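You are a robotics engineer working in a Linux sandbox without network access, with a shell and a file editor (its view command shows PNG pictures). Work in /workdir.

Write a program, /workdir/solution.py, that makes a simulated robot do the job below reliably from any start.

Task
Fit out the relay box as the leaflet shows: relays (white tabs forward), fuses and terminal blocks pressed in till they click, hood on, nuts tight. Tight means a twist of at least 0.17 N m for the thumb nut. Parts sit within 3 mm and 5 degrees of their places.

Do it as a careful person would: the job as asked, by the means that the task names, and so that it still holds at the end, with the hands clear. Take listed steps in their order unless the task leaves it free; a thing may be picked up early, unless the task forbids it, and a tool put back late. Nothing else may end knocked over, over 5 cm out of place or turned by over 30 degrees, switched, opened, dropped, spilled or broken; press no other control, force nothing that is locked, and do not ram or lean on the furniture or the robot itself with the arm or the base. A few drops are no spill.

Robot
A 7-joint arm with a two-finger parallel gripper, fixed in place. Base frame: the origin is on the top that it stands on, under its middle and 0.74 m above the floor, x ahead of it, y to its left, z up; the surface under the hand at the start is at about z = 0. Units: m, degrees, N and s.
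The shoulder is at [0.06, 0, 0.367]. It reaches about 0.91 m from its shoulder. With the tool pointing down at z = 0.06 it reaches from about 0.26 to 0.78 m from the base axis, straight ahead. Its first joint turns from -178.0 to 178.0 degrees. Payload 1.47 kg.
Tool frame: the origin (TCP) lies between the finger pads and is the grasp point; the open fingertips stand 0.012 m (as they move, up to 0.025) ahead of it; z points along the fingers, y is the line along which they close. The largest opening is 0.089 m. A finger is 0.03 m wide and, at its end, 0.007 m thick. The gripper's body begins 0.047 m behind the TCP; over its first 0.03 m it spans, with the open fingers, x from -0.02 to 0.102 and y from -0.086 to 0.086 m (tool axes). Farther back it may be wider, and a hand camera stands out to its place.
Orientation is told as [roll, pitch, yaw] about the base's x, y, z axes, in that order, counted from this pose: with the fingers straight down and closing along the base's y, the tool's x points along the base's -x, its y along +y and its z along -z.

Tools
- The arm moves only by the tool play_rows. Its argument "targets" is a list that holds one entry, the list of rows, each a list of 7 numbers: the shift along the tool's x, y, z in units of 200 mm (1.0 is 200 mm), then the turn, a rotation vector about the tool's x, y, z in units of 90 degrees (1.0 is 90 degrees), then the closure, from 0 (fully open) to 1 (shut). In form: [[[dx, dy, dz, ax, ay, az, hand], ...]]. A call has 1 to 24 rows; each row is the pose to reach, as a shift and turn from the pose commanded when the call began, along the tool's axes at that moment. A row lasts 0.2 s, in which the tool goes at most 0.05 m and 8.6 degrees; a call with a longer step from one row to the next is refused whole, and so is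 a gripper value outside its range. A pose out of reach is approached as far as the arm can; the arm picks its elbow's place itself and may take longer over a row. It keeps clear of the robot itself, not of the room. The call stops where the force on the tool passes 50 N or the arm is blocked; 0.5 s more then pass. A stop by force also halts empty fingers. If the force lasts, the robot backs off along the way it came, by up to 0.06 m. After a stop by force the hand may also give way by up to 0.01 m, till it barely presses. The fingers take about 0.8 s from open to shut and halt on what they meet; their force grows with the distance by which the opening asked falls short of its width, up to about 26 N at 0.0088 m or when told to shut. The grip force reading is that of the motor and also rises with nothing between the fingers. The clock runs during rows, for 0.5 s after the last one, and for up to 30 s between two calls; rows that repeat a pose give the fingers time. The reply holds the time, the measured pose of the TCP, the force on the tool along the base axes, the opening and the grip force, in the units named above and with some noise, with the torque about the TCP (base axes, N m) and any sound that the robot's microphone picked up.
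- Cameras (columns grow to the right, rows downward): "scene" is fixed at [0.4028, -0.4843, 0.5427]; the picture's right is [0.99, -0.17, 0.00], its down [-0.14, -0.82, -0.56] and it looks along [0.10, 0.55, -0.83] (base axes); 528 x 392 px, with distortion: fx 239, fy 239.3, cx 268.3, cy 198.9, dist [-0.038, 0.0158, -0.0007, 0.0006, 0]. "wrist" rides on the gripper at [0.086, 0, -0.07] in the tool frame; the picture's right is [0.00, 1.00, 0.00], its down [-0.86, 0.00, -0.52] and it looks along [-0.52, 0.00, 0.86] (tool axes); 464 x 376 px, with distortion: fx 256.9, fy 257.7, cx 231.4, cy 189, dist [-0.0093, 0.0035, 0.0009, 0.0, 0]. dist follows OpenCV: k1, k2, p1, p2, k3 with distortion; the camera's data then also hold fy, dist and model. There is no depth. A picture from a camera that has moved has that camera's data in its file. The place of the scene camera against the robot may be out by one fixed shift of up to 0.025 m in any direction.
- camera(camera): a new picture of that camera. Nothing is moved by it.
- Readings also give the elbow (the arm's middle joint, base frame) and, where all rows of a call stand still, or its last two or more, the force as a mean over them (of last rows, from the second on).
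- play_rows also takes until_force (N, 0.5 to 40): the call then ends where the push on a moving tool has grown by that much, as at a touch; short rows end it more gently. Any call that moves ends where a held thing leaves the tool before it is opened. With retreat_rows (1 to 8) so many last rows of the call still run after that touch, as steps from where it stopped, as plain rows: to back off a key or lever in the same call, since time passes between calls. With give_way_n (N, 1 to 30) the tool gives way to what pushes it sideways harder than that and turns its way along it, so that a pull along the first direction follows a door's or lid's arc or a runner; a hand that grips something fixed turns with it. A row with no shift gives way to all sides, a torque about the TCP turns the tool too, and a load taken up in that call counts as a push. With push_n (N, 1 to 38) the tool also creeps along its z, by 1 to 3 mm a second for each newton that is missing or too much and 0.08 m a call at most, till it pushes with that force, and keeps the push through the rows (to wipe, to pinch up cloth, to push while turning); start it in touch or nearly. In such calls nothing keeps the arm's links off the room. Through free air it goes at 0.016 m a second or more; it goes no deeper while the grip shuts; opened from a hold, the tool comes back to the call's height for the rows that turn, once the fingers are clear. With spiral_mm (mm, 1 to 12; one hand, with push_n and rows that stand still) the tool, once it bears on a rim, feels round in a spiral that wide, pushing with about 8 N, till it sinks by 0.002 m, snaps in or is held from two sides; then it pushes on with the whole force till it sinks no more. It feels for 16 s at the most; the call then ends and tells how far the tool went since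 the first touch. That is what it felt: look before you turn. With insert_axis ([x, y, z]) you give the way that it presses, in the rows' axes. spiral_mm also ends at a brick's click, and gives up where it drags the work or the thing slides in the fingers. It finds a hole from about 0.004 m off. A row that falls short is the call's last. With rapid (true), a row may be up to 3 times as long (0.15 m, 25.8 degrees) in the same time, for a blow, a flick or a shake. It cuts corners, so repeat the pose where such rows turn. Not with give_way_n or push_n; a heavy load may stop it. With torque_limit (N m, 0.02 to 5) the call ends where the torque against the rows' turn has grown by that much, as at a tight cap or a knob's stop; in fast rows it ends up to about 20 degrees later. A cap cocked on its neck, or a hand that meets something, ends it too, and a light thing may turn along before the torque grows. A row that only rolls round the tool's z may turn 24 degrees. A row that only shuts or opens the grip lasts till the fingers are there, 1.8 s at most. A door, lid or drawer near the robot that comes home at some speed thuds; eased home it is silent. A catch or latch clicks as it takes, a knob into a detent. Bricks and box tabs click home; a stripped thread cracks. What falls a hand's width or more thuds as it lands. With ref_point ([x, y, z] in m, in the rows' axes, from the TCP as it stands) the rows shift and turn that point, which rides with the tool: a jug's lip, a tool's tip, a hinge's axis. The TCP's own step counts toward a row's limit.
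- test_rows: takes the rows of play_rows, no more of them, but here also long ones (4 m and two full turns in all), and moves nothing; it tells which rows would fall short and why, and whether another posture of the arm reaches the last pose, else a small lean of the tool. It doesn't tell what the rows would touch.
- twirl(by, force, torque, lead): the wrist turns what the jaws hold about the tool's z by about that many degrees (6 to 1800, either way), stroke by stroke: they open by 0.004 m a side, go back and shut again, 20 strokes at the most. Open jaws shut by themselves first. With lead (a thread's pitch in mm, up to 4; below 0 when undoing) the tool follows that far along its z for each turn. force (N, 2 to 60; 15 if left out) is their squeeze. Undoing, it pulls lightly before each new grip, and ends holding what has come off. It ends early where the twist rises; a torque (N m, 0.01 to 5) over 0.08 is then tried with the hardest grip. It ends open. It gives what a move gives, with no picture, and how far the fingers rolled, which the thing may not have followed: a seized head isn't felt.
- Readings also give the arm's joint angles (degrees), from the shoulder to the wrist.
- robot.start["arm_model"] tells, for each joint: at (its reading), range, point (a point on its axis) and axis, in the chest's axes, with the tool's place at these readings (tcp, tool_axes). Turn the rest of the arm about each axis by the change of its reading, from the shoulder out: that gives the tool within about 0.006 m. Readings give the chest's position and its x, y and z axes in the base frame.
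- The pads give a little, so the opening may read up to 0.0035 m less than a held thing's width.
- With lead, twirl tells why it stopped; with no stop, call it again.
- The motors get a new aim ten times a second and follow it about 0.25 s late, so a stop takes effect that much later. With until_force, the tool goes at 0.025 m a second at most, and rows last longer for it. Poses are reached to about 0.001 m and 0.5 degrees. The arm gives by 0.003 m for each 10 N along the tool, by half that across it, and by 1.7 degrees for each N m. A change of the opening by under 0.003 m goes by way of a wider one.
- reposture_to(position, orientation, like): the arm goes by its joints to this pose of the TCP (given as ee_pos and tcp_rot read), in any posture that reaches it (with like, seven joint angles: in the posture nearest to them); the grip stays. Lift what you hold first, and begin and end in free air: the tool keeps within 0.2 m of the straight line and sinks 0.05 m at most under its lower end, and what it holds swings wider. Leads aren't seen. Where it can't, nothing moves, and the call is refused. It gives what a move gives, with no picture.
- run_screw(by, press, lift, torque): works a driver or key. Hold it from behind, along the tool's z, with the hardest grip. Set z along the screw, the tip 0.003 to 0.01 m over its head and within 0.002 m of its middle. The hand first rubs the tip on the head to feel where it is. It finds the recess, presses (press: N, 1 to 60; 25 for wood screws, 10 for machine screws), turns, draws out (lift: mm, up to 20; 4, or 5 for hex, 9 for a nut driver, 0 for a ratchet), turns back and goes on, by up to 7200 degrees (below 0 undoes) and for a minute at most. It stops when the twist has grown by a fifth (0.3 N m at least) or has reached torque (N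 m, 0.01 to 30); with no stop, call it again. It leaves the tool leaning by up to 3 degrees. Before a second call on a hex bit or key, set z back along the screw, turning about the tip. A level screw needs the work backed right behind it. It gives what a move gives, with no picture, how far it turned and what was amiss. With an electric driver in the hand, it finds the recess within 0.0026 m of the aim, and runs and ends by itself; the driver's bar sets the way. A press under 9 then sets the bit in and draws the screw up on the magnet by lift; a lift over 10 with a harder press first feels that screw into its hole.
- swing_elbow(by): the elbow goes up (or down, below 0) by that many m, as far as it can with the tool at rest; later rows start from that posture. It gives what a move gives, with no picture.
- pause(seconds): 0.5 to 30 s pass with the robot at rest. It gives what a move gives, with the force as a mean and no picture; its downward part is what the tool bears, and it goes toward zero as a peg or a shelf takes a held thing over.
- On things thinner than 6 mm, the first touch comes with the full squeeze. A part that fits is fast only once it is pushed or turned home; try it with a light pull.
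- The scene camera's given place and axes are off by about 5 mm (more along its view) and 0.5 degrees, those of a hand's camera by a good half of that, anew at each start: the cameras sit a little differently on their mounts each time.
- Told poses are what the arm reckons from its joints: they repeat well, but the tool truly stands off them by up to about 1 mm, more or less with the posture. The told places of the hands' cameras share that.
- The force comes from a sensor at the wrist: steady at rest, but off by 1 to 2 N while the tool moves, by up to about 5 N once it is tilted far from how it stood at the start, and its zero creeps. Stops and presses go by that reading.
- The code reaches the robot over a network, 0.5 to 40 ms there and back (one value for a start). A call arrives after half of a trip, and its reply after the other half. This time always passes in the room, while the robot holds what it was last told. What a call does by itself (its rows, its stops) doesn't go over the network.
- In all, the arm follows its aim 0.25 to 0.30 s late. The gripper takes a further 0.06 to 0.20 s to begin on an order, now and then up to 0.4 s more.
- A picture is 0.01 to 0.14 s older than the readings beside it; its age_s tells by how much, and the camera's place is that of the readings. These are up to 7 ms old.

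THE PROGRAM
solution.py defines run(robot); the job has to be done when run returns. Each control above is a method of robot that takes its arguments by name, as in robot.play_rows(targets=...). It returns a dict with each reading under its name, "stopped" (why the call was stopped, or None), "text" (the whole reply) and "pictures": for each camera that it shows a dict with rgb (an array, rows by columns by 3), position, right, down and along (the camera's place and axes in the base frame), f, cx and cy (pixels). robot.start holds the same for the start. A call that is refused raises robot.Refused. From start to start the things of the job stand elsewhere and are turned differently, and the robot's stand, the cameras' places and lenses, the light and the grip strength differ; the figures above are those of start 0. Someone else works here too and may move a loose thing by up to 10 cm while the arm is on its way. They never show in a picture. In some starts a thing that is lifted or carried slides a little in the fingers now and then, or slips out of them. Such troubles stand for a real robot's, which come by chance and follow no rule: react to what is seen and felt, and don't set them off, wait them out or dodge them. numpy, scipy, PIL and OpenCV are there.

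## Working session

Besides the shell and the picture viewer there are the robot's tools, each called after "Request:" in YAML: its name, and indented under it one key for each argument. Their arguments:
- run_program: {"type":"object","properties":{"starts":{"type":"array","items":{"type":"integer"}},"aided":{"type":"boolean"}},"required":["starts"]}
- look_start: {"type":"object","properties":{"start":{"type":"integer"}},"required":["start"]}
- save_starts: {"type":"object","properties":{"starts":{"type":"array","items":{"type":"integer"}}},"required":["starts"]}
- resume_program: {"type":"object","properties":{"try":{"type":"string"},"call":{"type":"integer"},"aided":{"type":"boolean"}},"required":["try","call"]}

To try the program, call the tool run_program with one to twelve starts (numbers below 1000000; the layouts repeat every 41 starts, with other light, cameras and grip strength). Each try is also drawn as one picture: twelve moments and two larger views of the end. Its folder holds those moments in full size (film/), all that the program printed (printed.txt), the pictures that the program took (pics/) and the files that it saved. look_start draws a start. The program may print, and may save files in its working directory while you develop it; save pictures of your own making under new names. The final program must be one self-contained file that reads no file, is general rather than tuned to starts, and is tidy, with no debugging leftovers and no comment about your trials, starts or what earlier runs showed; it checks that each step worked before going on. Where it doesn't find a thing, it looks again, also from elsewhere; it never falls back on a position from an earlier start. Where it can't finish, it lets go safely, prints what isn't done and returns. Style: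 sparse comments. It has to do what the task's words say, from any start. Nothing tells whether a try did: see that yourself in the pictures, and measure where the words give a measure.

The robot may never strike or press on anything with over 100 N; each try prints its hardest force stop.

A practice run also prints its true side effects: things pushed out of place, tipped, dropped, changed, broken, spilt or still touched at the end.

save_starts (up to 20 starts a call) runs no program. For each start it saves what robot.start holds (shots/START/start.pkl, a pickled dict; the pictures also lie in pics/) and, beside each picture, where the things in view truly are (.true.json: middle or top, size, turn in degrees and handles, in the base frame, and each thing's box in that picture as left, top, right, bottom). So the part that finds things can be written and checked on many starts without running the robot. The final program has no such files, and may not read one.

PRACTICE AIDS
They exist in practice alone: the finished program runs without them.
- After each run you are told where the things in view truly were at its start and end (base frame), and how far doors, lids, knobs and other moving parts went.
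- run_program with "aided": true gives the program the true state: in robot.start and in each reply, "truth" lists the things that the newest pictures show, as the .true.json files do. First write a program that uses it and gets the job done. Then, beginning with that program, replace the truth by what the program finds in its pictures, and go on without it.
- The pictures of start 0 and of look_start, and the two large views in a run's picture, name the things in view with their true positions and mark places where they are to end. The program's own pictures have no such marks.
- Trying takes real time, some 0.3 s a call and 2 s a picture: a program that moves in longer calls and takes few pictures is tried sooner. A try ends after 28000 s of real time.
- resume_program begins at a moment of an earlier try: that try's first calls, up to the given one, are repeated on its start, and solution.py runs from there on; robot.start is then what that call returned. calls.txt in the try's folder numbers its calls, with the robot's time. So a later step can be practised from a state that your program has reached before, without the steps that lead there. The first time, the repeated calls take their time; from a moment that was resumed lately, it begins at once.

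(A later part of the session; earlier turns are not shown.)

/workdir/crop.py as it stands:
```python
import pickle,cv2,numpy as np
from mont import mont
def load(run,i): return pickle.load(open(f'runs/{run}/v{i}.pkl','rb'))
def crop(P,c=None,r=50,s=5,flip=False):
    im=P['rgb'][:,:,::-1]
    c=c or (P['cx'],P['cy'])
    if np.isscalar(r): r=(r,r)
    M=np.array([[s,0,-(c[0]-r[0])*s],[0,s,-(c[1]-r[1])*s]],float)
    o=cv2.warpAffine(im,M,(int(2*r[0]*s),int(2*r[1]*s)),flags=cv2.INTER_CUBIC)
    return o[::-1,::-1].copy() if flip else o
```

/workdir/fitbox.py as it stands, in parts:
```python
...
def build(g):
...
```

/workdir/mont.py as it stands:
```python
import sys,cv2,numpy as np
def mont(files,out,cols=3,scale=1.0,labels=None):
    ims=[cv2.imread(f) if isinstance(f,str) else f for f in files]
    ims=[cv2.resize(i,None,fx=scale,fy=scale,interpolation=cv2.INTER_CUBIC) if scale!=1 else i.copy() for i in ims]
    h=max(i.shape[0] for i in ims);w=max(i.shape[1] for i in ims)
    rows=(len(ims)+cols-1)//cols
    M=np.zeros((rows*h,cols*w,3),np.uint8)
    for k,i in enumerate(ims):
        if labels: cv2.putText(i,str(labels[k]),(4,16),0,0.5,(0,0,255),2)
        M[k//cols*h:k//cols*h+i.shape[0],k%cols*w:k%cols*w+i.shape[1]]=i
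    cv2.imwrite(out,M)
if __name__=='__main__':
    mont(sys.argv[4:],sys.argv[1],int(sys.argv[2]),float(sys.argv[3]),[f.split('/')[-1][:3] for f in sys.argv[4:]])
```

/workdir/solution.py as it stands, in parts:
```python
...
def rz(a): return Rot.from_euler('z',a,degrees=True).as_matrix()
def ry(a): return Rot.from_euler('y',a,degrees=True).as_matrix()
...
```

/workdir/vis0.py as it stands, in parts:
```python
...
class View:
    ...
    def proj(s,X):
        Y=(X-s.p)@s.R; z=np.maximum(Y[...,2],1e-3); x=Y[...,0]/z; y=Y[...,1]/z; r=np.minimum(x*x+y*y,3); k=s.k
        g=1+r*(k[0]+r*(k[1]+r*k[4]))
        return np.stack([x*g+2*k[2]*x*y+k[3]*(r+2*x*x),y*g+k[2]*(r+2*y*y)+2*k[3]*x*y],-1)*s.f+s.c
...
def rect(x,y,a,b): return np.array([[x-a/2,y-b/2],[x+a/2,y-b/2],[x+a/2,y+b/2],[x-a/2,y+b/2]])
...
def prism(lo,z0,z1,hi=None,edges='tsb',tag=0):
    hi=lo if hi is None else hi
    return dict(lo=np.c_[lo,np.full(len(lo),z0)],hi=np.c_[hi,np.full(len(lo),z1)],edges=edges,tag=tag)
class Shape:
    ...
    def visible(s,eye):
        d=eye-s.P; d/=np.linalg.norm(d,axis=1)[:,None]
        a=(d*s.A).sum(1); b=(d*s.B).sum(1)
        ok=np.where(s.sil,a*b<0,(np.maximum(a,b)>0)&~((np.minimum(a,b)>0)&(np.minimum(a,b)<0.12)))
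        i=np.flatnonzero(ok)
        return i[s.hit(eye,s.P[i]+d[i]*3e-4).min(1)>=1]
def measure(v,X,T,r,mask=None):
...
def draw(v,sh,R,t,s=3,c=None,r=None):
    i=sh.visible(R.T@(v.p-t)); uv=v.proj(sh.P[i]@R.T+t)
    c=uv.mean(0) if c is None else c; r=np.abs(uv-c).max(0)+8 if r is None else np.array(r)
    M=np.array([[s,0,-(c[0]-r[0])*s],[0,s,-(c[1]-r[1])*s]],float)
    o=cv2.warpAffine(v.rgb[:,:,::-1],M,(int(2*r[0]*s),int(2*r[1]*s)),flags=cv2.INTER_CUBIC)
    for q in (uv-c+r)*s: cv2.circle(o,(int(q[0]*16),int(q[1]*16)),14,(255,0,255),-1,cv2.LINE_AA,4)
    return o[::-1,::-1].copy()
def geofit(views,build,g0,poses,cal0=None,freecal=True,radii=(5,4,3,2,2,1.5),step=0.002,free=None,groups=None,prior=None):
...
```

View /workdir/v/m.png

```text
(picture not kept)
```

```bash
cd /workdir
ls; cat > fitparts.py <<'E'
from vis0 import *
from crop import load
from mont import mont
import sys
def relay(g):
    g={k:v*1e-3 for k,v in g.items()}
    return [prism(rect(0,0,g['a'],g['b']),0,g['h']),prism(rect(0,g['ty'],g['ta'],g['tb']),g['h'],g['h']+0.0006,edges='t'),
      prism(rect(0,g['y1'],g['w1'],g['t']),-g['l']+0.002,0,edges='S'),prism(rect(0,g['y2'],g['w2'],g['t']),-g['l']+0.002,0,edges='S'),
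      prism(rect(0,g['y1'],g['w1']-g['c'],g['t']*.5),-g['l'],-g['l']+0.002,rect(0,g['y1'],g['w1'],g['t']),edges='SB'),prism(rect(0,g['y2'],g['w2']-g['c'],g['t']*.5),-g['l'],-g['l']+0.002,rect(0,g['y2'],g['w2'],g['t']),edges='SB')]
def fuse(g):
    g={k:v*1e-3 for k,v in g.items()}
    P=[prism(rect(0,0,g['a'],g['b']),0,g['h']-g['ch'],edges='sb'),prism(rect(0,0,g['ca'],g['cb']),g['h']-g['ch'],g['h'],edges='tSB')]
    for s in(-1,1): P+=[prism(rect(0,s*g['y'],g['t'],g['w']),-g['l']+0.002,0,edges='S'),prism(rect(0,s*g['y'],g['t']*.5,g['w']-g['c']),-g['l'],-g['l']+0.002,rect(0,s*g['y'],g['t'],g['w']),edges='SB')]
    return P
def block(g):
    g={k:v*1e-3 for k,v in g.items()}
    return [prism(rect(0,0,g['a'],g['b']),0,g['h']),prism(rect(0,0,g['pa'],g['pb']),-g['l']+0.002,0,edges='s'),prism(rect(0,0,g['pa']-g['c'],g['pb']-g['c']),-g['l'],-g['l']+0.002,rect(0,0,g['pa'],g['pb']),edges='Sb')]
def search(V,build,g,c,cz,bases):
    sh=Shape(build(g),0.003); best=[]
    for Bs in bases:
      for yaw in range(0,360,6):
        R=rz(yaw)@Bs; t=np.array(c)-R@[0,0,cz]; s=[]
        for v in V:
            i=sh.visible(R.T@(v.p-t)); X=sh.P[i]@R.T+t; uv,n,w=measure(v,X,sh.T[i]@R.T,4); s.append(w*np.exp(-(((v.proj(X)-uv)*n).sum(1)/3)**2))
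        best.append((np.concatenate(s).mean(),R,t))
    return max(best,key=lambda x:x[0])[1:]
def do(build,g,items,cz):
    V=[];groups=[];poses=[];st=sorted({i[0] for i in items})
    for k,(s,I,c,bases) in enumerate(items):
        vs=[View(load(f'006_start{s}',i)) for i in I]; poses.append(search(vs,build,g,c,cz,bases)); V+=vs; groups+=[(k,st.index(s))]*len(vs)
    g,ps,cs,jit=geofit(V,build,g,poses,groups=groups,step=0.001,radii=(6,5,4,3,3,2,2,1.5))
    print({k:round(float(v),2) for k,v in g.items()},np.round(np.array(cs)*1e3,1))
    sh=Shape(build(g),0.001)
    return [draw(v,sh,ps[a][0],ps[a][1]+j,3,None,(45,45)) for v,(a,b),j in zip(V,groups,jit)]
side=[ry(90),ry(-90)]
ims=do(relay,dict(a=16,b=28,h=27,ty=-8,ta=7,tb=6,y1=-7,y2=7,w1=4,w2=9,t=2,l=8,c=2),[(3,(0,1,2),[0.541,-0.364,0.008],side),(3,(3,4,5),[0.585,-0.13,0.016],side),(10,(0,1,2),[0.411,-0.253,0.008],side)],0.010)
ims+=do(fuse,dict(a=10,b=26,h=21,ch=2,ca=12,cb=28,y=7,t=2,w=6.5,l=9,c=2),[(3,(9,10,11),[0.429,-0.165,0.013],[ry(93)]),(10,(3,4,5),[0.393,-0.06,0.013],[ry(93)]),(10,(6,7,8),[0.618,-0.231,0.013],[ry(93)])],0.006)
ims+=do(block,dict(a=17,b=13,h=17,pa=13,pb=6,l=8,c=1.5),[(10,(13,14),[0.616,-0.038,0.017],[ry(90)])],0.0045)
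mont(ims,'v/m.png',7)
E
time python3 fitparts.py
```

```text
base0.py
box0.pkl
crop.py
fitbox.py
layouts.py
mont.py
pics
runs
shots
solution.py
start0
survey.py
survey2.py
v
vis0.py
median res 0.16564035159832022 jit 0.6489132125839618
{'a': 15.32, 'b': 28.3, 'h': 28.34, 'ty': -4.86, 'ta': 10.49, 'tb': 1.05, 'y1': -6.99, 'y2': 7.75, 'w1': -0.4, 'w2': 3.27, 't': 2.41, 'l': 8.68, 'c': 4.36} [[-0.3  0.1  1.1  2.2  3.   1.8]
 [-0.7 -0.8 -4.9 -2.8 -5.8 -4.7]]
median res 0.2216565810024117 jit 0.8286916360042779
{'a': 10.27, 'b': 26.55, 'h': 22.01, 'ch': 0.07, 'ca': 12.74, 'cb': 29.72, 'y': 7.43, 't': 0.16, 'w': 6.84, 'l': 8.67, 'c': 1.19} [[-0.1 -1.1 -1.3 -1.   0.1 -2.1]
 [-1.   0.  -7.4  3.6 -0.3  1.3]]
median res 0.11814773777355861 jit 0.12180487258299232
{'a': 16.45, 'b': 12.77, 'h': 16.94, 'pa': 13.4, 'pb': 6.39, 'l': 7.99, 'c': 1.57} [[-0.8 -0.   0.   0.1 -2.4 -1.7]]
real	0m4.368s
user	0m6.671s
sys	0m0.193s
```

View /workdir/v/m.png

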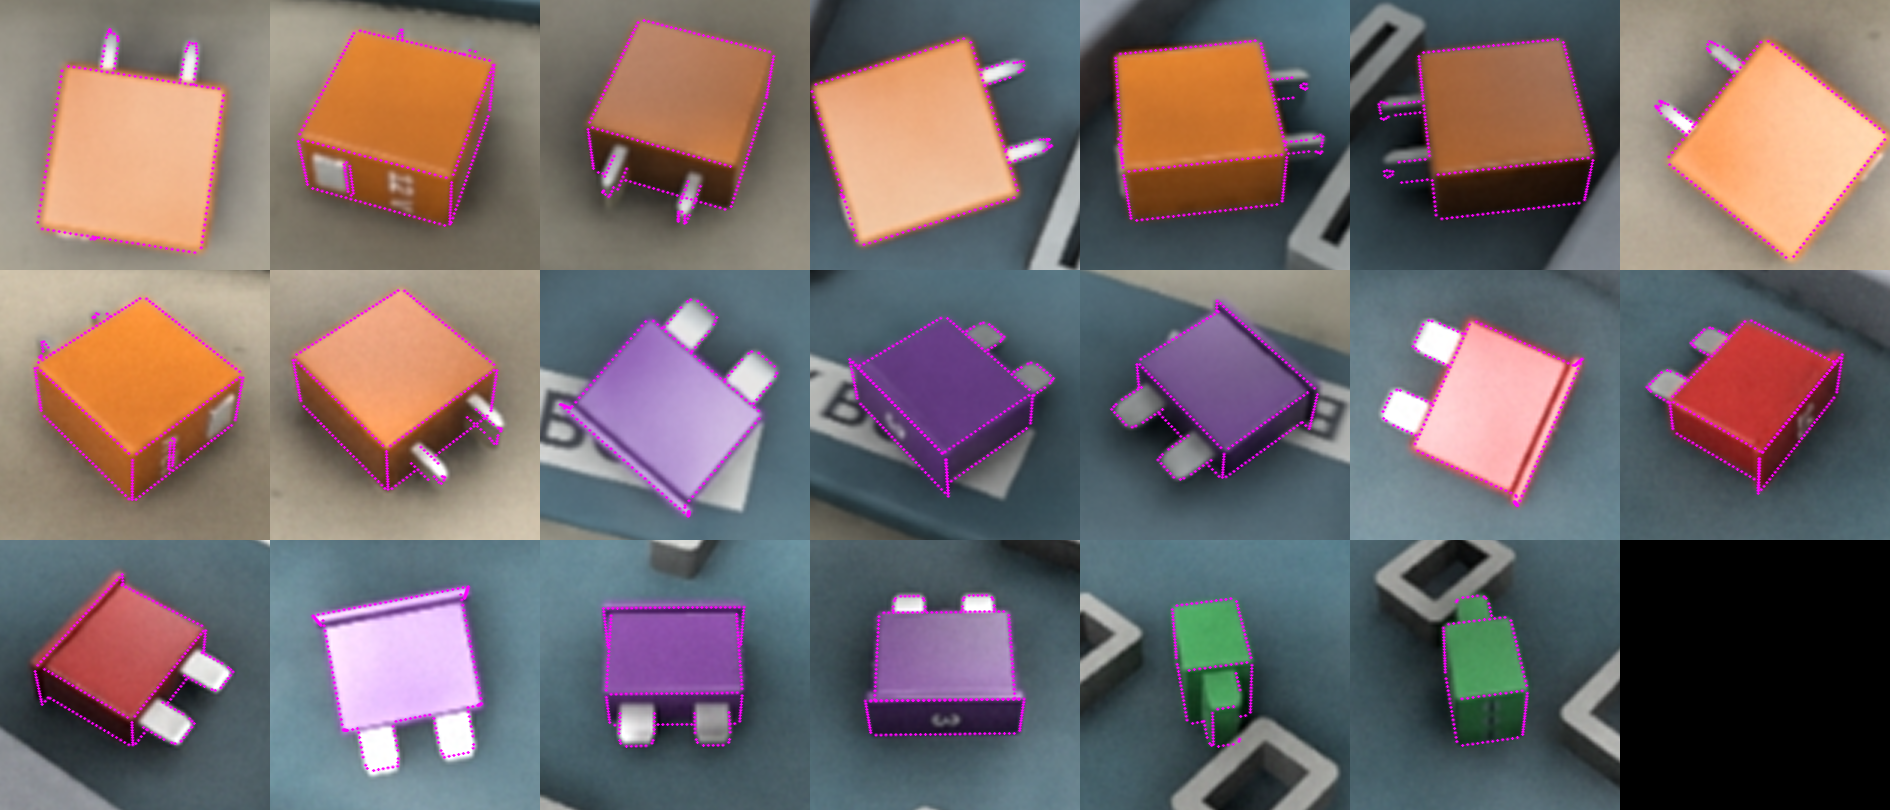

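```bash
cd /workdir
mkdir -p src; cat > src/10_geom.py <<'E'
"""Fits out the relay box: relays, fuses, terminal blocks, hood, thumb nuts.

Poses are 4x4 matrices in the base frame, in metres; shapes are given in mm.
"""
from itertools import permutations, product

import cv2
import numpy as np
from scipy.spatial.transform import Rotation

MM = 1e-3
UP = np.array([0.0, 0.0, 1.0])
DOWN = np.diag([-1.0, 1.0, -1.0, 1.0])
CORNERS = np.array(list(product((-1, 1), repeat=3)), float)


class Trouble(Exception):
    """A step did not work; the caller may try another way."""


# ---------------------------------------------------------------- geometry

def turn(axis, degrees):
    a = np.radians(degrees)
    i, j = {"x": (1, 2), "y": (2, 0), "z": (0, 1)}[axis]
    T = np.tile(np.eye(4), np.shape(a) + (1, 1))
    T[..., i, i] = T[..., j, j] = np.cos(a)
    T[..., j, i] = np.sin(a)
    T[..., i, j] = -np.sin(a)
    return T


def shift(*xyz):
    xyz = np.asarray(xyz[0] if len(xyz) == 1 else xyz, float)
    T = np.tile(np.eye(4), xyz.shape[:-1] + (1, 1))
    T[..., :3, 3] = xyz
    return T


def nudge(step):
    """The pose for a shift (first three) and a rotation vector (last three)."""
    T = shift(step[..., :3])
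    T[..., :3, :3] = Rotation.from_rotvec(step[..., 3:]).as_matrix()
    return T


def offset(A, B):
    """The inverse of nudge, for the pose B as seen from A."""
    D = inv(A) @ B
    return np.concatenate([D[..., :3, 3], Rotation.from_matrix(D[..., :3, :3]).as_rotvec()], -1)


def inv(T):
    return np.linalg.inv(T)


def apply(T, points):
    return np.asarray(points) @ T[:3, :3].T + T[:3, 3]


def norm(v):
    return np.linalg.norm(v, axis=-1)


def unit(v):
    return v / (norm(v)[..., None] + 1e-12)


def apart(A, B):
    """Distance and angle (degrees) between poses."""
    cos = ((A[..., :3, :3] * B[..., :3, :3]).sum((-1, -2)) - 1) / 2
    return norm(A[..., :3, 3] - B[..., :3, 3]), np.degrees(np.arccos(np.clip(cos, -1, 1)))


def lean(T):
    return np.degrees(np.arccos(np.clip(T[..., 2, 2], -1, 1)))


def heading(v):
    return np.degrees(np.arctan2(v[..., 1], v[..., 0]))


def between(A, B, count):
    return A @ nudge(np.linspace(0, 1, count + 1)[1:, None] * offset(A, B))


def about(point, T):
    return shift(point) @ T @ shift(-np.asarray(point))


class Boxes:
    """Oriented boxes: poses T and half sizes."""

    def __init__(self, T, half):
        self.T, self.half = T, half

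    @staticmethod
    def of(*spans):
        s = np.array(spans, float).reshape(-1, 3, 2) * MM
        return Boxes(shift(s.mean(2)), np.abs(s[..., 1] - s[..., 0]) / 2)

    def __add__(self, other):
        return Boxes(np.concatenate([self.T, other.T]), np.concatenate([self.half, other.half]))

    def __getitem__(self, index):
        return Boxes(self.T[index], self.half[index])

    def at(self, T):
        return Boxes(T @ self.T, self.half)

    def grown(self, margin):
        return Boxes(self.T, self.half + margin)

    def corners(self):
        local = CORNERS * self.half[:, None]
        return local @ self.T[:, :3, :3].transpose(0, 2, 1) + self.T[:, None, :3, 3]

    def local(self, points):
        R = self.T[:, :3, :3]
        flat = np.reshape(points, (-1, 3)) @ R.transpose(1, 0, 2).reshape(3, -1)
        return flat.reshape(np.shape(points)[:-1] + (len(R), 3)) - np.einsum("mi,mij->mj", self.T[:, :3, 3], R)

    def distance(self, points):
        return norm(np.maximum(np.abs(self.local(points)) - self.half, 0))

    def hide(self, eye, points):
        """Whether a box lies between the eye and each point."""
        a, b = self.local(eye), self.local(points)
        d = np.where(np.abs(b - a) < 1e-9, 1e-9, b - a)
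        t0, t1 = (-self.half - a) / d, (self.half - a) / d
        enter, leave = np.minimum(t0, t1).max(-1), np.maximum(t0, t1).min(-1)
        return ((enter < leave) & (enter < 1) & (leave > 0)).any(-1)

    def gap(self, poses, others, cap=0.01):
        """Least separation (below 0: overlap) from the others, for each pose of these boxes."""
        poses = np.reshape(poses, (-1, 4, 4))
        if len(poses) > 400:
            return np.concatenate([self.gap(poses[i:i + 400], others, cap) for i in range(0, len(poses), 400)])
        result = np.full(len(poses), float(cap))
        if not len(poses):
            return result
        T = poses[:, None] @ self.T
        k, n, m = np.nonzero(others.distance(T[..., :3, 3]) - norm(self.half)[:, None] < cap)
        A, B, a, b = T[k, n], others.T[m], self.half[n], others.half[m]
        R = A[:, :3, :3].transpose(0, 2, 1) @ B[:, :3, :3]
        t = np.einsum("pi,pij->pj", B[:, :3, 3] - A[:, :3, 3], A[:, :3, :3])
        Q = np.abs(R)
        sep = np.maximum((np.abs(t) - a - np.einsum("pij,pj->pi", Q, b)).max(1),
                         (np.abs(np.einsum("pi,pij->pj", t, R)) - b - np.einsum("pij,pi->pj", Q, a)).max(1))
        for i, j in product(range(3), repeat=2):
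            i1, i2, j1, j2 = (i + 1) % 3, (i + 2) % 3, (j + 1) % 3, (j + 2) % 3
            s = (np.abs(t[:, i2] * R[:, i1, j] - t[:, i1] * R[:, i2, j])
                 - a[:, i1] * Q[:, i2, j] - a[:, i2] * Q[:, i1, j] - b[:, j1] * Q[:, i, j2] - b[:, j2] * Q[:, i, j1])
            length = np.sqrt(np.maximum(1 - R[:, i, j] ** 2, 1e-12))
            sep = np.where(length > 0.02, np.maximum(sep, s / length), sep)
        np.minimum.at(result, k, sep)
        return result


E
cat > src/20_arm.py <<'E'
# ---------------------------------------------------------------- the robot

WIDEST = 0.0887
STAND = Boxes.of((-175, 140, -130, 220, 68, 102), (-115, 115, -50, 50, 0, 70), (-50, 50, -115, 115, 0, 70),
                 (-90, 90, -90, 90, 0, 70), (-130, -60, 138, 208, 100, 1400))
COLUMN = Boxes.of((5, 115, -55, 55, 100, 300), (-5, 125, -65, 65, 100, 115), (-15, 135, -75, 75, 300, 420))
BODY = (Boxes.of((-23, 23, -58, 58, -80, -47), (-31, 31, -57, 57, -120, -80), (-40, 40, -58, 55, -200, -120),
                 (-64, -30, -19, 19, -129, -88), (30, 85, -7, 7, -135, -95))
        + Boxes.of((-16, 16, -17, 17, -32, 1)).at(shift(0.086, 0, -0.07) @ turn("y", -31)))


def fingertip(width):
    """How far the fingertips stand ahead of the TCP at this opening."""
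    return np.sqrt(0.055 ** 2 - (width / 2 - 0.009) ** 2) - 0.030


def fingers(width, inner=None):
    """Both fingers (pads first), swept from the opening `inner` to `width`."""
    a, b, z = (width if inner is None else inner) / 2 / MM, width / 2 / MM, fingertip(width) / MM
    return Boxes.of(*[(-x, x, s * a, s * (b + thick), z - back, z - front)
                      for x, thick, front, back in ((15.5, 6.6, 0, 9), (15.5, 9.5, 9, 44), (10.5, 14, 9, 24),
                                                    (10.5, 15.5, 24, 44), (18, 21, 42, 56), (18, 38, 54, 66),
                                                    (12, 54, 62, 92))
                      for s in (-1, 1)])


def hand(width, inner=None):
    """The hand with the margins that it needs."""
    f = fingers(width, inner)
    return f[:8].grown(0.6 * MM) + f[8:].grown(2 * MM) + BODY.grown(4 * MM)


class Chain:
    """Kinematics of the arm, whose axes run z, y, z, y, z, y, z when it stands straight up."""

    def __init__(self, model, chest):
        points, axes = np.array(model["point"]), unit(np.array(model["axis"]))
        tool = shift(model["tcp"])
        tool[:3, :3] = np.array(model["tool_axes"]).T
        for i in range(6, -1, -1):
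            back = about(points[i], nudge(np.r_[0, 0, 0, -axes[i] * np.radians(model["at"][i])]))
            points[i + 1:] = apply(back, points[i + 1:])
            tool = back @ tool
        tool[:3, :3] = np.round(tool[:3, :3])
        self.points, self.tool = points + chest, shift(chest) @ tool
        self.range = np.array(model["range"])

    def links(self, q):
        T, out = np.eye(4), []
        for i, axis in enumerate("zyzyzyz"):
            T = T @ about(self.points[i], turn(axis, q[..., i]))
            out.append(T)
        return out

    def pose(self, q):
        return self.links(q)[6] @ self.tool

    def gap(self, q, obstacles):
        """Clearance of the forearm and wrist from the obstacles, and of the hand from the upper arm."""
        L, P = self.links(q), self.points
        at = lambda i, p: L[i][..., :3, :3] @ p + L[i][..., :3, 3]
        side = np.array([0, 0.04, 0])
        balls = [(at(3, P[3]), 0.095), (at(5, P[5] + side), 0.055), (at(5, P[5] - side), 0.055),
                 (at(5, P[6]), 0.048), (at(5, P[6] - 0.06 * UP), 0.05), (at(5, P[6] - 0.11 * UP), 0.05)]
        balls += [(at(3, P[4] - d * UP), 0.058) for d in (0.07, 0.14, 0.21, 0.28)]
        gap = np.min([obstacles.distance(c).min(-1) - r for c, r in balls], 0)
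        for p, r in (((0.097, 0, -0.088), 0.025), ((0, 0, -0.1), 0.06), ((0, 0, -0.01), 0.04)):
            c = at(6, apply(self.tool, p))
            for u in (0.3, 0.6, 0.9):
                gap = np.minimum(gap, norm(c - at(2, P[1] + u * (P[3] - P[1]))) - r - 0.065)
            for d in (0.08, 0.16, 0.24):
                gap = np.minimum(gap, norm(c - at(3, P[4] - d * UP)) - r - 0.055)
        return gap

    def postures(self, poses):
        """All elbow-out solutions over a grid of the last joint, and what each costs."""
        S, E, W, F = self.points[[1, 3, 5, 6]]
        q7 = np.tile(np.arange(-170, 171, 4.0), 2)
        flip = np.arange(len(q7)) >= len(q7) / 2
        L6 = (poses @ inv(self.tool))[:, None] @ about(F, turn("z", -q7))
        d = L6[..., :3, :3] @ W + L6[..., :3, 3] - S
        a, b = E - S, W - E
        cos = (norm(d) ** 2 - a @ a - b @ b) / (2 * norm(a) * norm(b))
        straight = np.degrees(np.arctan2(a[0], a[2]) - np.arctan2(b[0], b[2]))
        q4 = straight + np.degrees(np.arccos(np.clip(cos, -1, 1)))
        back = turn("y", -q4)[..., :3, :3]
        v = back @ a + b
        y6 = L6[..., :3, 1]
        sin = -(d * y6).sum(-1) / v[..., 0]
        q5 = np.degrees(np.arcsin(np.clip(sin, -1, 1)))
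        q5 = np.where(flip, (360 - q5) % 360 - 180, q5)
        R5 = turn("z", q5)[..., :3, :3]

        def frame(u, w):
            u, n = unit(u), unit(np.cross(u, w))
            return np.stack([u, n, np.cross(u, n)], -1)
        R4 = frame(d, y6) @ frame(v, R5[..., 1]).swapaxes(-1, -2)
        R6, R3 = (R4 @ R5).swapaxes(-1, -2) @ L6[..., :3, :3], R4 @ back
        q6 = np.degrees(np.arctan2(R6[..., 0, 2], R6[..., 2, 2]))
        s = np.where(R3[..., 2, 0] > 0, -1, 1)
        q1 = heading(s[..., None] * R3[..., 2])
        q3 = np.degrees(np.arctan2(s * R3[..., 2, 1], -s * R3[..., 2, 0]))
        q = np.stack([q1, s * lean(R3), q3, q4, q5, q6, q7 + 0 * q1], -1)
        room = np.minimum(q - self.range[:, 0], self.range[:, 1] - q)
        elbow = (R3 @ a) * [1, 1, 0]
        aside = np.abs(np.cross(unit(d * [1, 1, 0]), elbow)[..., 2])
        cost = ((aside / 0.12) ** 2 + (np.maximum(20 - room, 0) ** 2).sum(-1) / 150 + (q5 / 130) ** 2
                + (np.maximum(straight + 25 - q4, 0) / 10) ** 2 + (np.maximum(np.abs(q6) - 105, 0) / 15) ** 2
                + np.maximum(0.1 - (R3 @ a)[..., 2], 0) * 20)
        good = (np.abs(sin) <= 1) & (q4 > straight + 7) & (cos > -1) & (room.min(-1) > 1.5)
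        return q, np.where(good, cost, np.inf)

    def solve(self, poses, near=None, pull=1.0):
        """The best posture for each pose, and its cost (inf where there is none)."""
        poses = np.reshape(poses, (-1, 4, 4))
        best, costs = np.zeros((len(poses), 7)), np.zeros(len(poses))
        for i in range(0, len(poses), 200):
            q, cost = self.postures(poses[i:i + 200])
            if near is not None:
                way = np.abs(q - near)
                cost = cost + pull * (way.max(-1) / 120 + way.sum(-1) / 400)
            pick = np.arange(len(q)), cost.argmin(1)
            best[i:i + 200], costs[i:i + 200] = q[pick], cost[pick]
        return best, costs


class Arm:
    """Motion. Keeps the commanded pose, since rows count from it."""

    def __init__(self, robot):
        self.robot = robot
        self.chain = Chain(robot.start["arm_model"], np.array(robot.start["chest position"]))
        self.read(robot.start)
        self.aim = self.pose.copy()
        self.closure = float(np.clip(1 - self.width / WIDEST, 0, 1))
        self.load = Boxes.of()

    def read(self, reply):
        self.reply = reply
        self.pose = shift(reply["ee_pos"])
        self.pose[:3, :3] = Rotation.from_euler("xyz", reply["tcp_rot"], degrees=True).as_matrix() @ DOWN[:3, :3]
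        self.joints = np.array(reply["joint angles"], float)
        self.width = reply["gripper_width"]
        self.stopped = reply["stopped"]
        self.heard = str(reply.get("heard") or "")

    def call(self, name, **arguments):
        try:
            self.read(getattr(self.robot, name)(**arguments))
        except self.robot.Refused as refusal:
            raise Trouble(f"{name} was refused: {refusal}") from None

    def rows(self, poses):
        steps = offset(self.aim, np.array(poses)) / np.repeat([0.2, np.pi / 2], 3)
        return [[[*map(float, step), self.closure] for step in steps]]

    def play(self, poses, **options):
        start = self.aim
        self.call("play_rows", targets=self.rows(poses), **options)
        way, angle = apart(self.pose, poses[-1])
        if self.stopped and "row's line" in self.stopped:
            line = np.concatenate([start[None], between(start, poses[-1], 400)])
            self.aim = line[np.argmin(apart(line, self.pose)[0] + 1e-4 * apart(line, self.pose)[1])]
        elif self.stopped or "push_n" in options or "give_way_n" in options or way > 0.004 or angle > 2:
            self.aim = self.pose.copy()
        else:
            self.aim = poses[-1].copy()

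    def line(self, goal, step=0.03, settle=0, **options):
        """Goes straight; tells whether it arrived."""
        way, angle = apart(self.aim, goal)
        poses = [*between(self.aim, goal, int(max(way / step, angle / 7.5)) + 1)] + [goal] * settle
        for i in range(0, len(poses), 24):
            self.play(poses[i:i + 24], **options)
            if self.stopped:
                return False
        way, angle = apart(self.pose, goal)
        return way < 0.003 and angle < 2

    def grip(self, width):
        closure = float(np.clip(1 - width / WIDEST, 0, 1))
        if closure != self.closure:
            self.closure = closure
            self.play([self.aim])

    def reaches(self, poses):
        reply = self.robot.test_rows(targets=self.rows(poses))
        return "would fall short" not in reply["text"]

    def outline(self):
        return hand(self.width) + self.load

    def route(self, goal, posture, obstacles):
        """Legs (pose, posture or None for a straight one) that keep clear of the obstacles."""
        chain, shape = self.chain, self.outline()
        ends = shape.gap([self.aim, goal], obstacles, 0.02)
        need = min(0.015, ends.min() - 0.002)
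        arm_need = min(0.01, chain.gap(np.array([self.joints, posture]), obstacles).min() - 0.005)

        def sweeps(q0, q1):
            q = np.linspace(q0, q1, int(np.abs(q1 - q0).max() / 3) + 3)
            T = chain.pose(q)
            p, a, b = T[:, :3, 3], T[0, :3, 3], T[-1, :3, 3]
            foot = a + np.clip((p - a) @ (b - a) / (norm(b - a) ** 2 + 1e-9), 0, 1)[:, None] * (b - a)
            return (norm(p - foot).max() < 0.17 and p[:, 2].min() > min(a[2], b[2]) - 0.035
                    and shape.gap(T, obstacles, 0.02).min() > need and chain.gap(q, obstacles).min() > arm_need)

        way, angle = apart(self.aim, goal)
        if angle < 40 and way < 0.25 and np.abs(posture - self.joints).max() < 45:
            if shape.gap(between(self.aim, goal, 12), obstacles, 0.02).min() > need:
                yield [(goal, None)]
        for height in (0, 0.13, 0.17, 0.22, 0.28, 0.35):
            a, b = (shift(0, 0, max(height - T[2, 3], 0)) @ T for T in (self.aim, goal))
            (qa,), (cost_a,) = chain.solve(a, self.joints, 20)
            (qb,), (cost_b,) = chain.solve(b, posture, 20)
            first = [(a, None)] if height > self.aim[2, 3] else []
            last = [(goal, None)] if height > goal[2, 3] else []
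            qa, qb = qa if first else self.joints, qb if last else posture
            if (first and cost_a > 25) or (last and cost_b > 25):
                continue
            lifts = np.concatenate([between(self.aim, a, 6), between(goal, b, 6)])
            if shape.gap(lifts, obstacles, 0.02).min() <= need:
                continue
            if sweeps(qa, qb):
                yield first + [(b, qb)] + last
            elif height > 0.15:
                for share, bend in product((0.5, 0.2, 0.8), ((0, 125), (15, 110))):
                    q = qa + share * (qb - qa)
                    q[:6] = heading((a + share * (b - a))[:3, 3] - chain.points[0]), bend[0], 0, bend[1], 0, 55
                    if sweeps(qa, q) and sweeps(q, qb):
                        yield first + [(chain.pose(q), q), (b, qb)] + last
                        break

    def travel(self, goal, posture, obstacles):
        """Goes through free air to a pose."""
        for attempt in range(3):
            routes = self.route(goal, posture, obstacles)
            legs = next(routes, None)
            if attempt and legs and len(legs) == 1 and legs[0][1] is None:
                legs = next(routes, None)
            if legs is None:
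                break
            for pose, q in legs:
                if q is None:
                    arrived = self.line(pose, 0.04, settle=1)
                else:
                    rpy = Rotation.from_matrix((pose @ DOWN)[:3, :3]).as_euler("xyz", degrees=True)
                    self.call("reposture_to", position=pose[:3, 3].tolist(), orientation=rpy.tolist(), like=q.tolist())
                    arrived = not self.stopped and apart(self.pose, pose)[0] < 0.004
                    self.aim = (pose if arrived else self.pose).copy()
                if self.stopped:
                    raise Trouble(self.stopped)
                if not arrived:
                    break
            else:
                return
        raise Trouble("no clear way")


E
cat > t_ik.py <<'E'
import pickle,time
exec(open('src/10_geom.py').read()+open('src/20_arm.py').read())
d=pickle.load(open('shots/1/start.pkl','rb'))
class R: start=d
a=Arm(R); c=a.chain
print(np.round(c.pose(a.joints)-a.pose,4))
rng=np.random.default_rng(0)
T=shift(rng.uniform([0.2,-0.4,0.02],[0.8,0.4,0.2],(600,3)))@turn('z',rng.uniform(0,360,600))@turn('y',rng.uniform(-50,50,600))@DOWN
t=time.time(); q,cost=c.solve(T,a.joints); print(time.time()-t,np.isfinite(cost).mean())
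ok=np.isfinite(cost); print([x.max() for x in apart(c.pose(q[ok]),T[ok])]); print(np.round(q[ok][:6]),np.round(cost[ok][:6],1))
for tilt in (-60,-45,-30,0,30,45,60):
    x=np.arange(0.1,0.95,0.005); T=shift(np.c_[x,0*x,0*x+0.03])@turn('y',-tilt)@turn('z',180)@DOWN
    q,cost=c.solve(T); ok=np.isfinite(cost); ok2=ok&(c.gap(q,STAND+COLUMN)>0)&(hand(0.03).gap(T,STAND+COLUMN)>0); print(tilt,x[ok][[0,-1]],x[ok2][[0,-1]])
t=time.time(); hand(0.03).gap(np.tile(T,(6,1,1)),STAND+COLUMN); print(time.time()-t)
E
python3 t_ik.py
```

```text
[[ 0.     -0.      0.0003  0.0001]
 [-0.     -0.     -0.0005 -0.0005]
 [-0.0003 -0.0005  0.     -0.0004]
 [ 0.      0.      0.      0.    ]]
0.14209938049316406 0.86
[np.float64(3.677261245427671e-05), np.float64(0.011867398485096612)]
[[ -17.   43.   -3.  112.   27.   19.  114.]
 [  33.    6.   14.  137.   15.   70.   18.]
 [  -1.   39.   23.  100.  -15.   55. -158.]
 [  32.   73.  -12.   65.  -54.   29.  102.]
 [  18.   42.   30.  104.   -7.   82. -158.]
 [ -60.   33.   37.  147.  -72.   22. -166.]] [3.3 1.9 0.9 4.7 1.  3.3]
-60 [0.1  0.51] [0.145 0.51 ]
-45 [0.1   0.575] [0.145 0.575]
-30 [0.1  0.64] [0.145 0.64 ]
0 [0.1   0.775] [0.195 0.775]
30 [0.1   0.875] [0.365 0.875]
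45 [0.1   0.895] [0.35  0.895]
60 [0.1   0.895] [0.39  0.895]
0.007963418960571289
```

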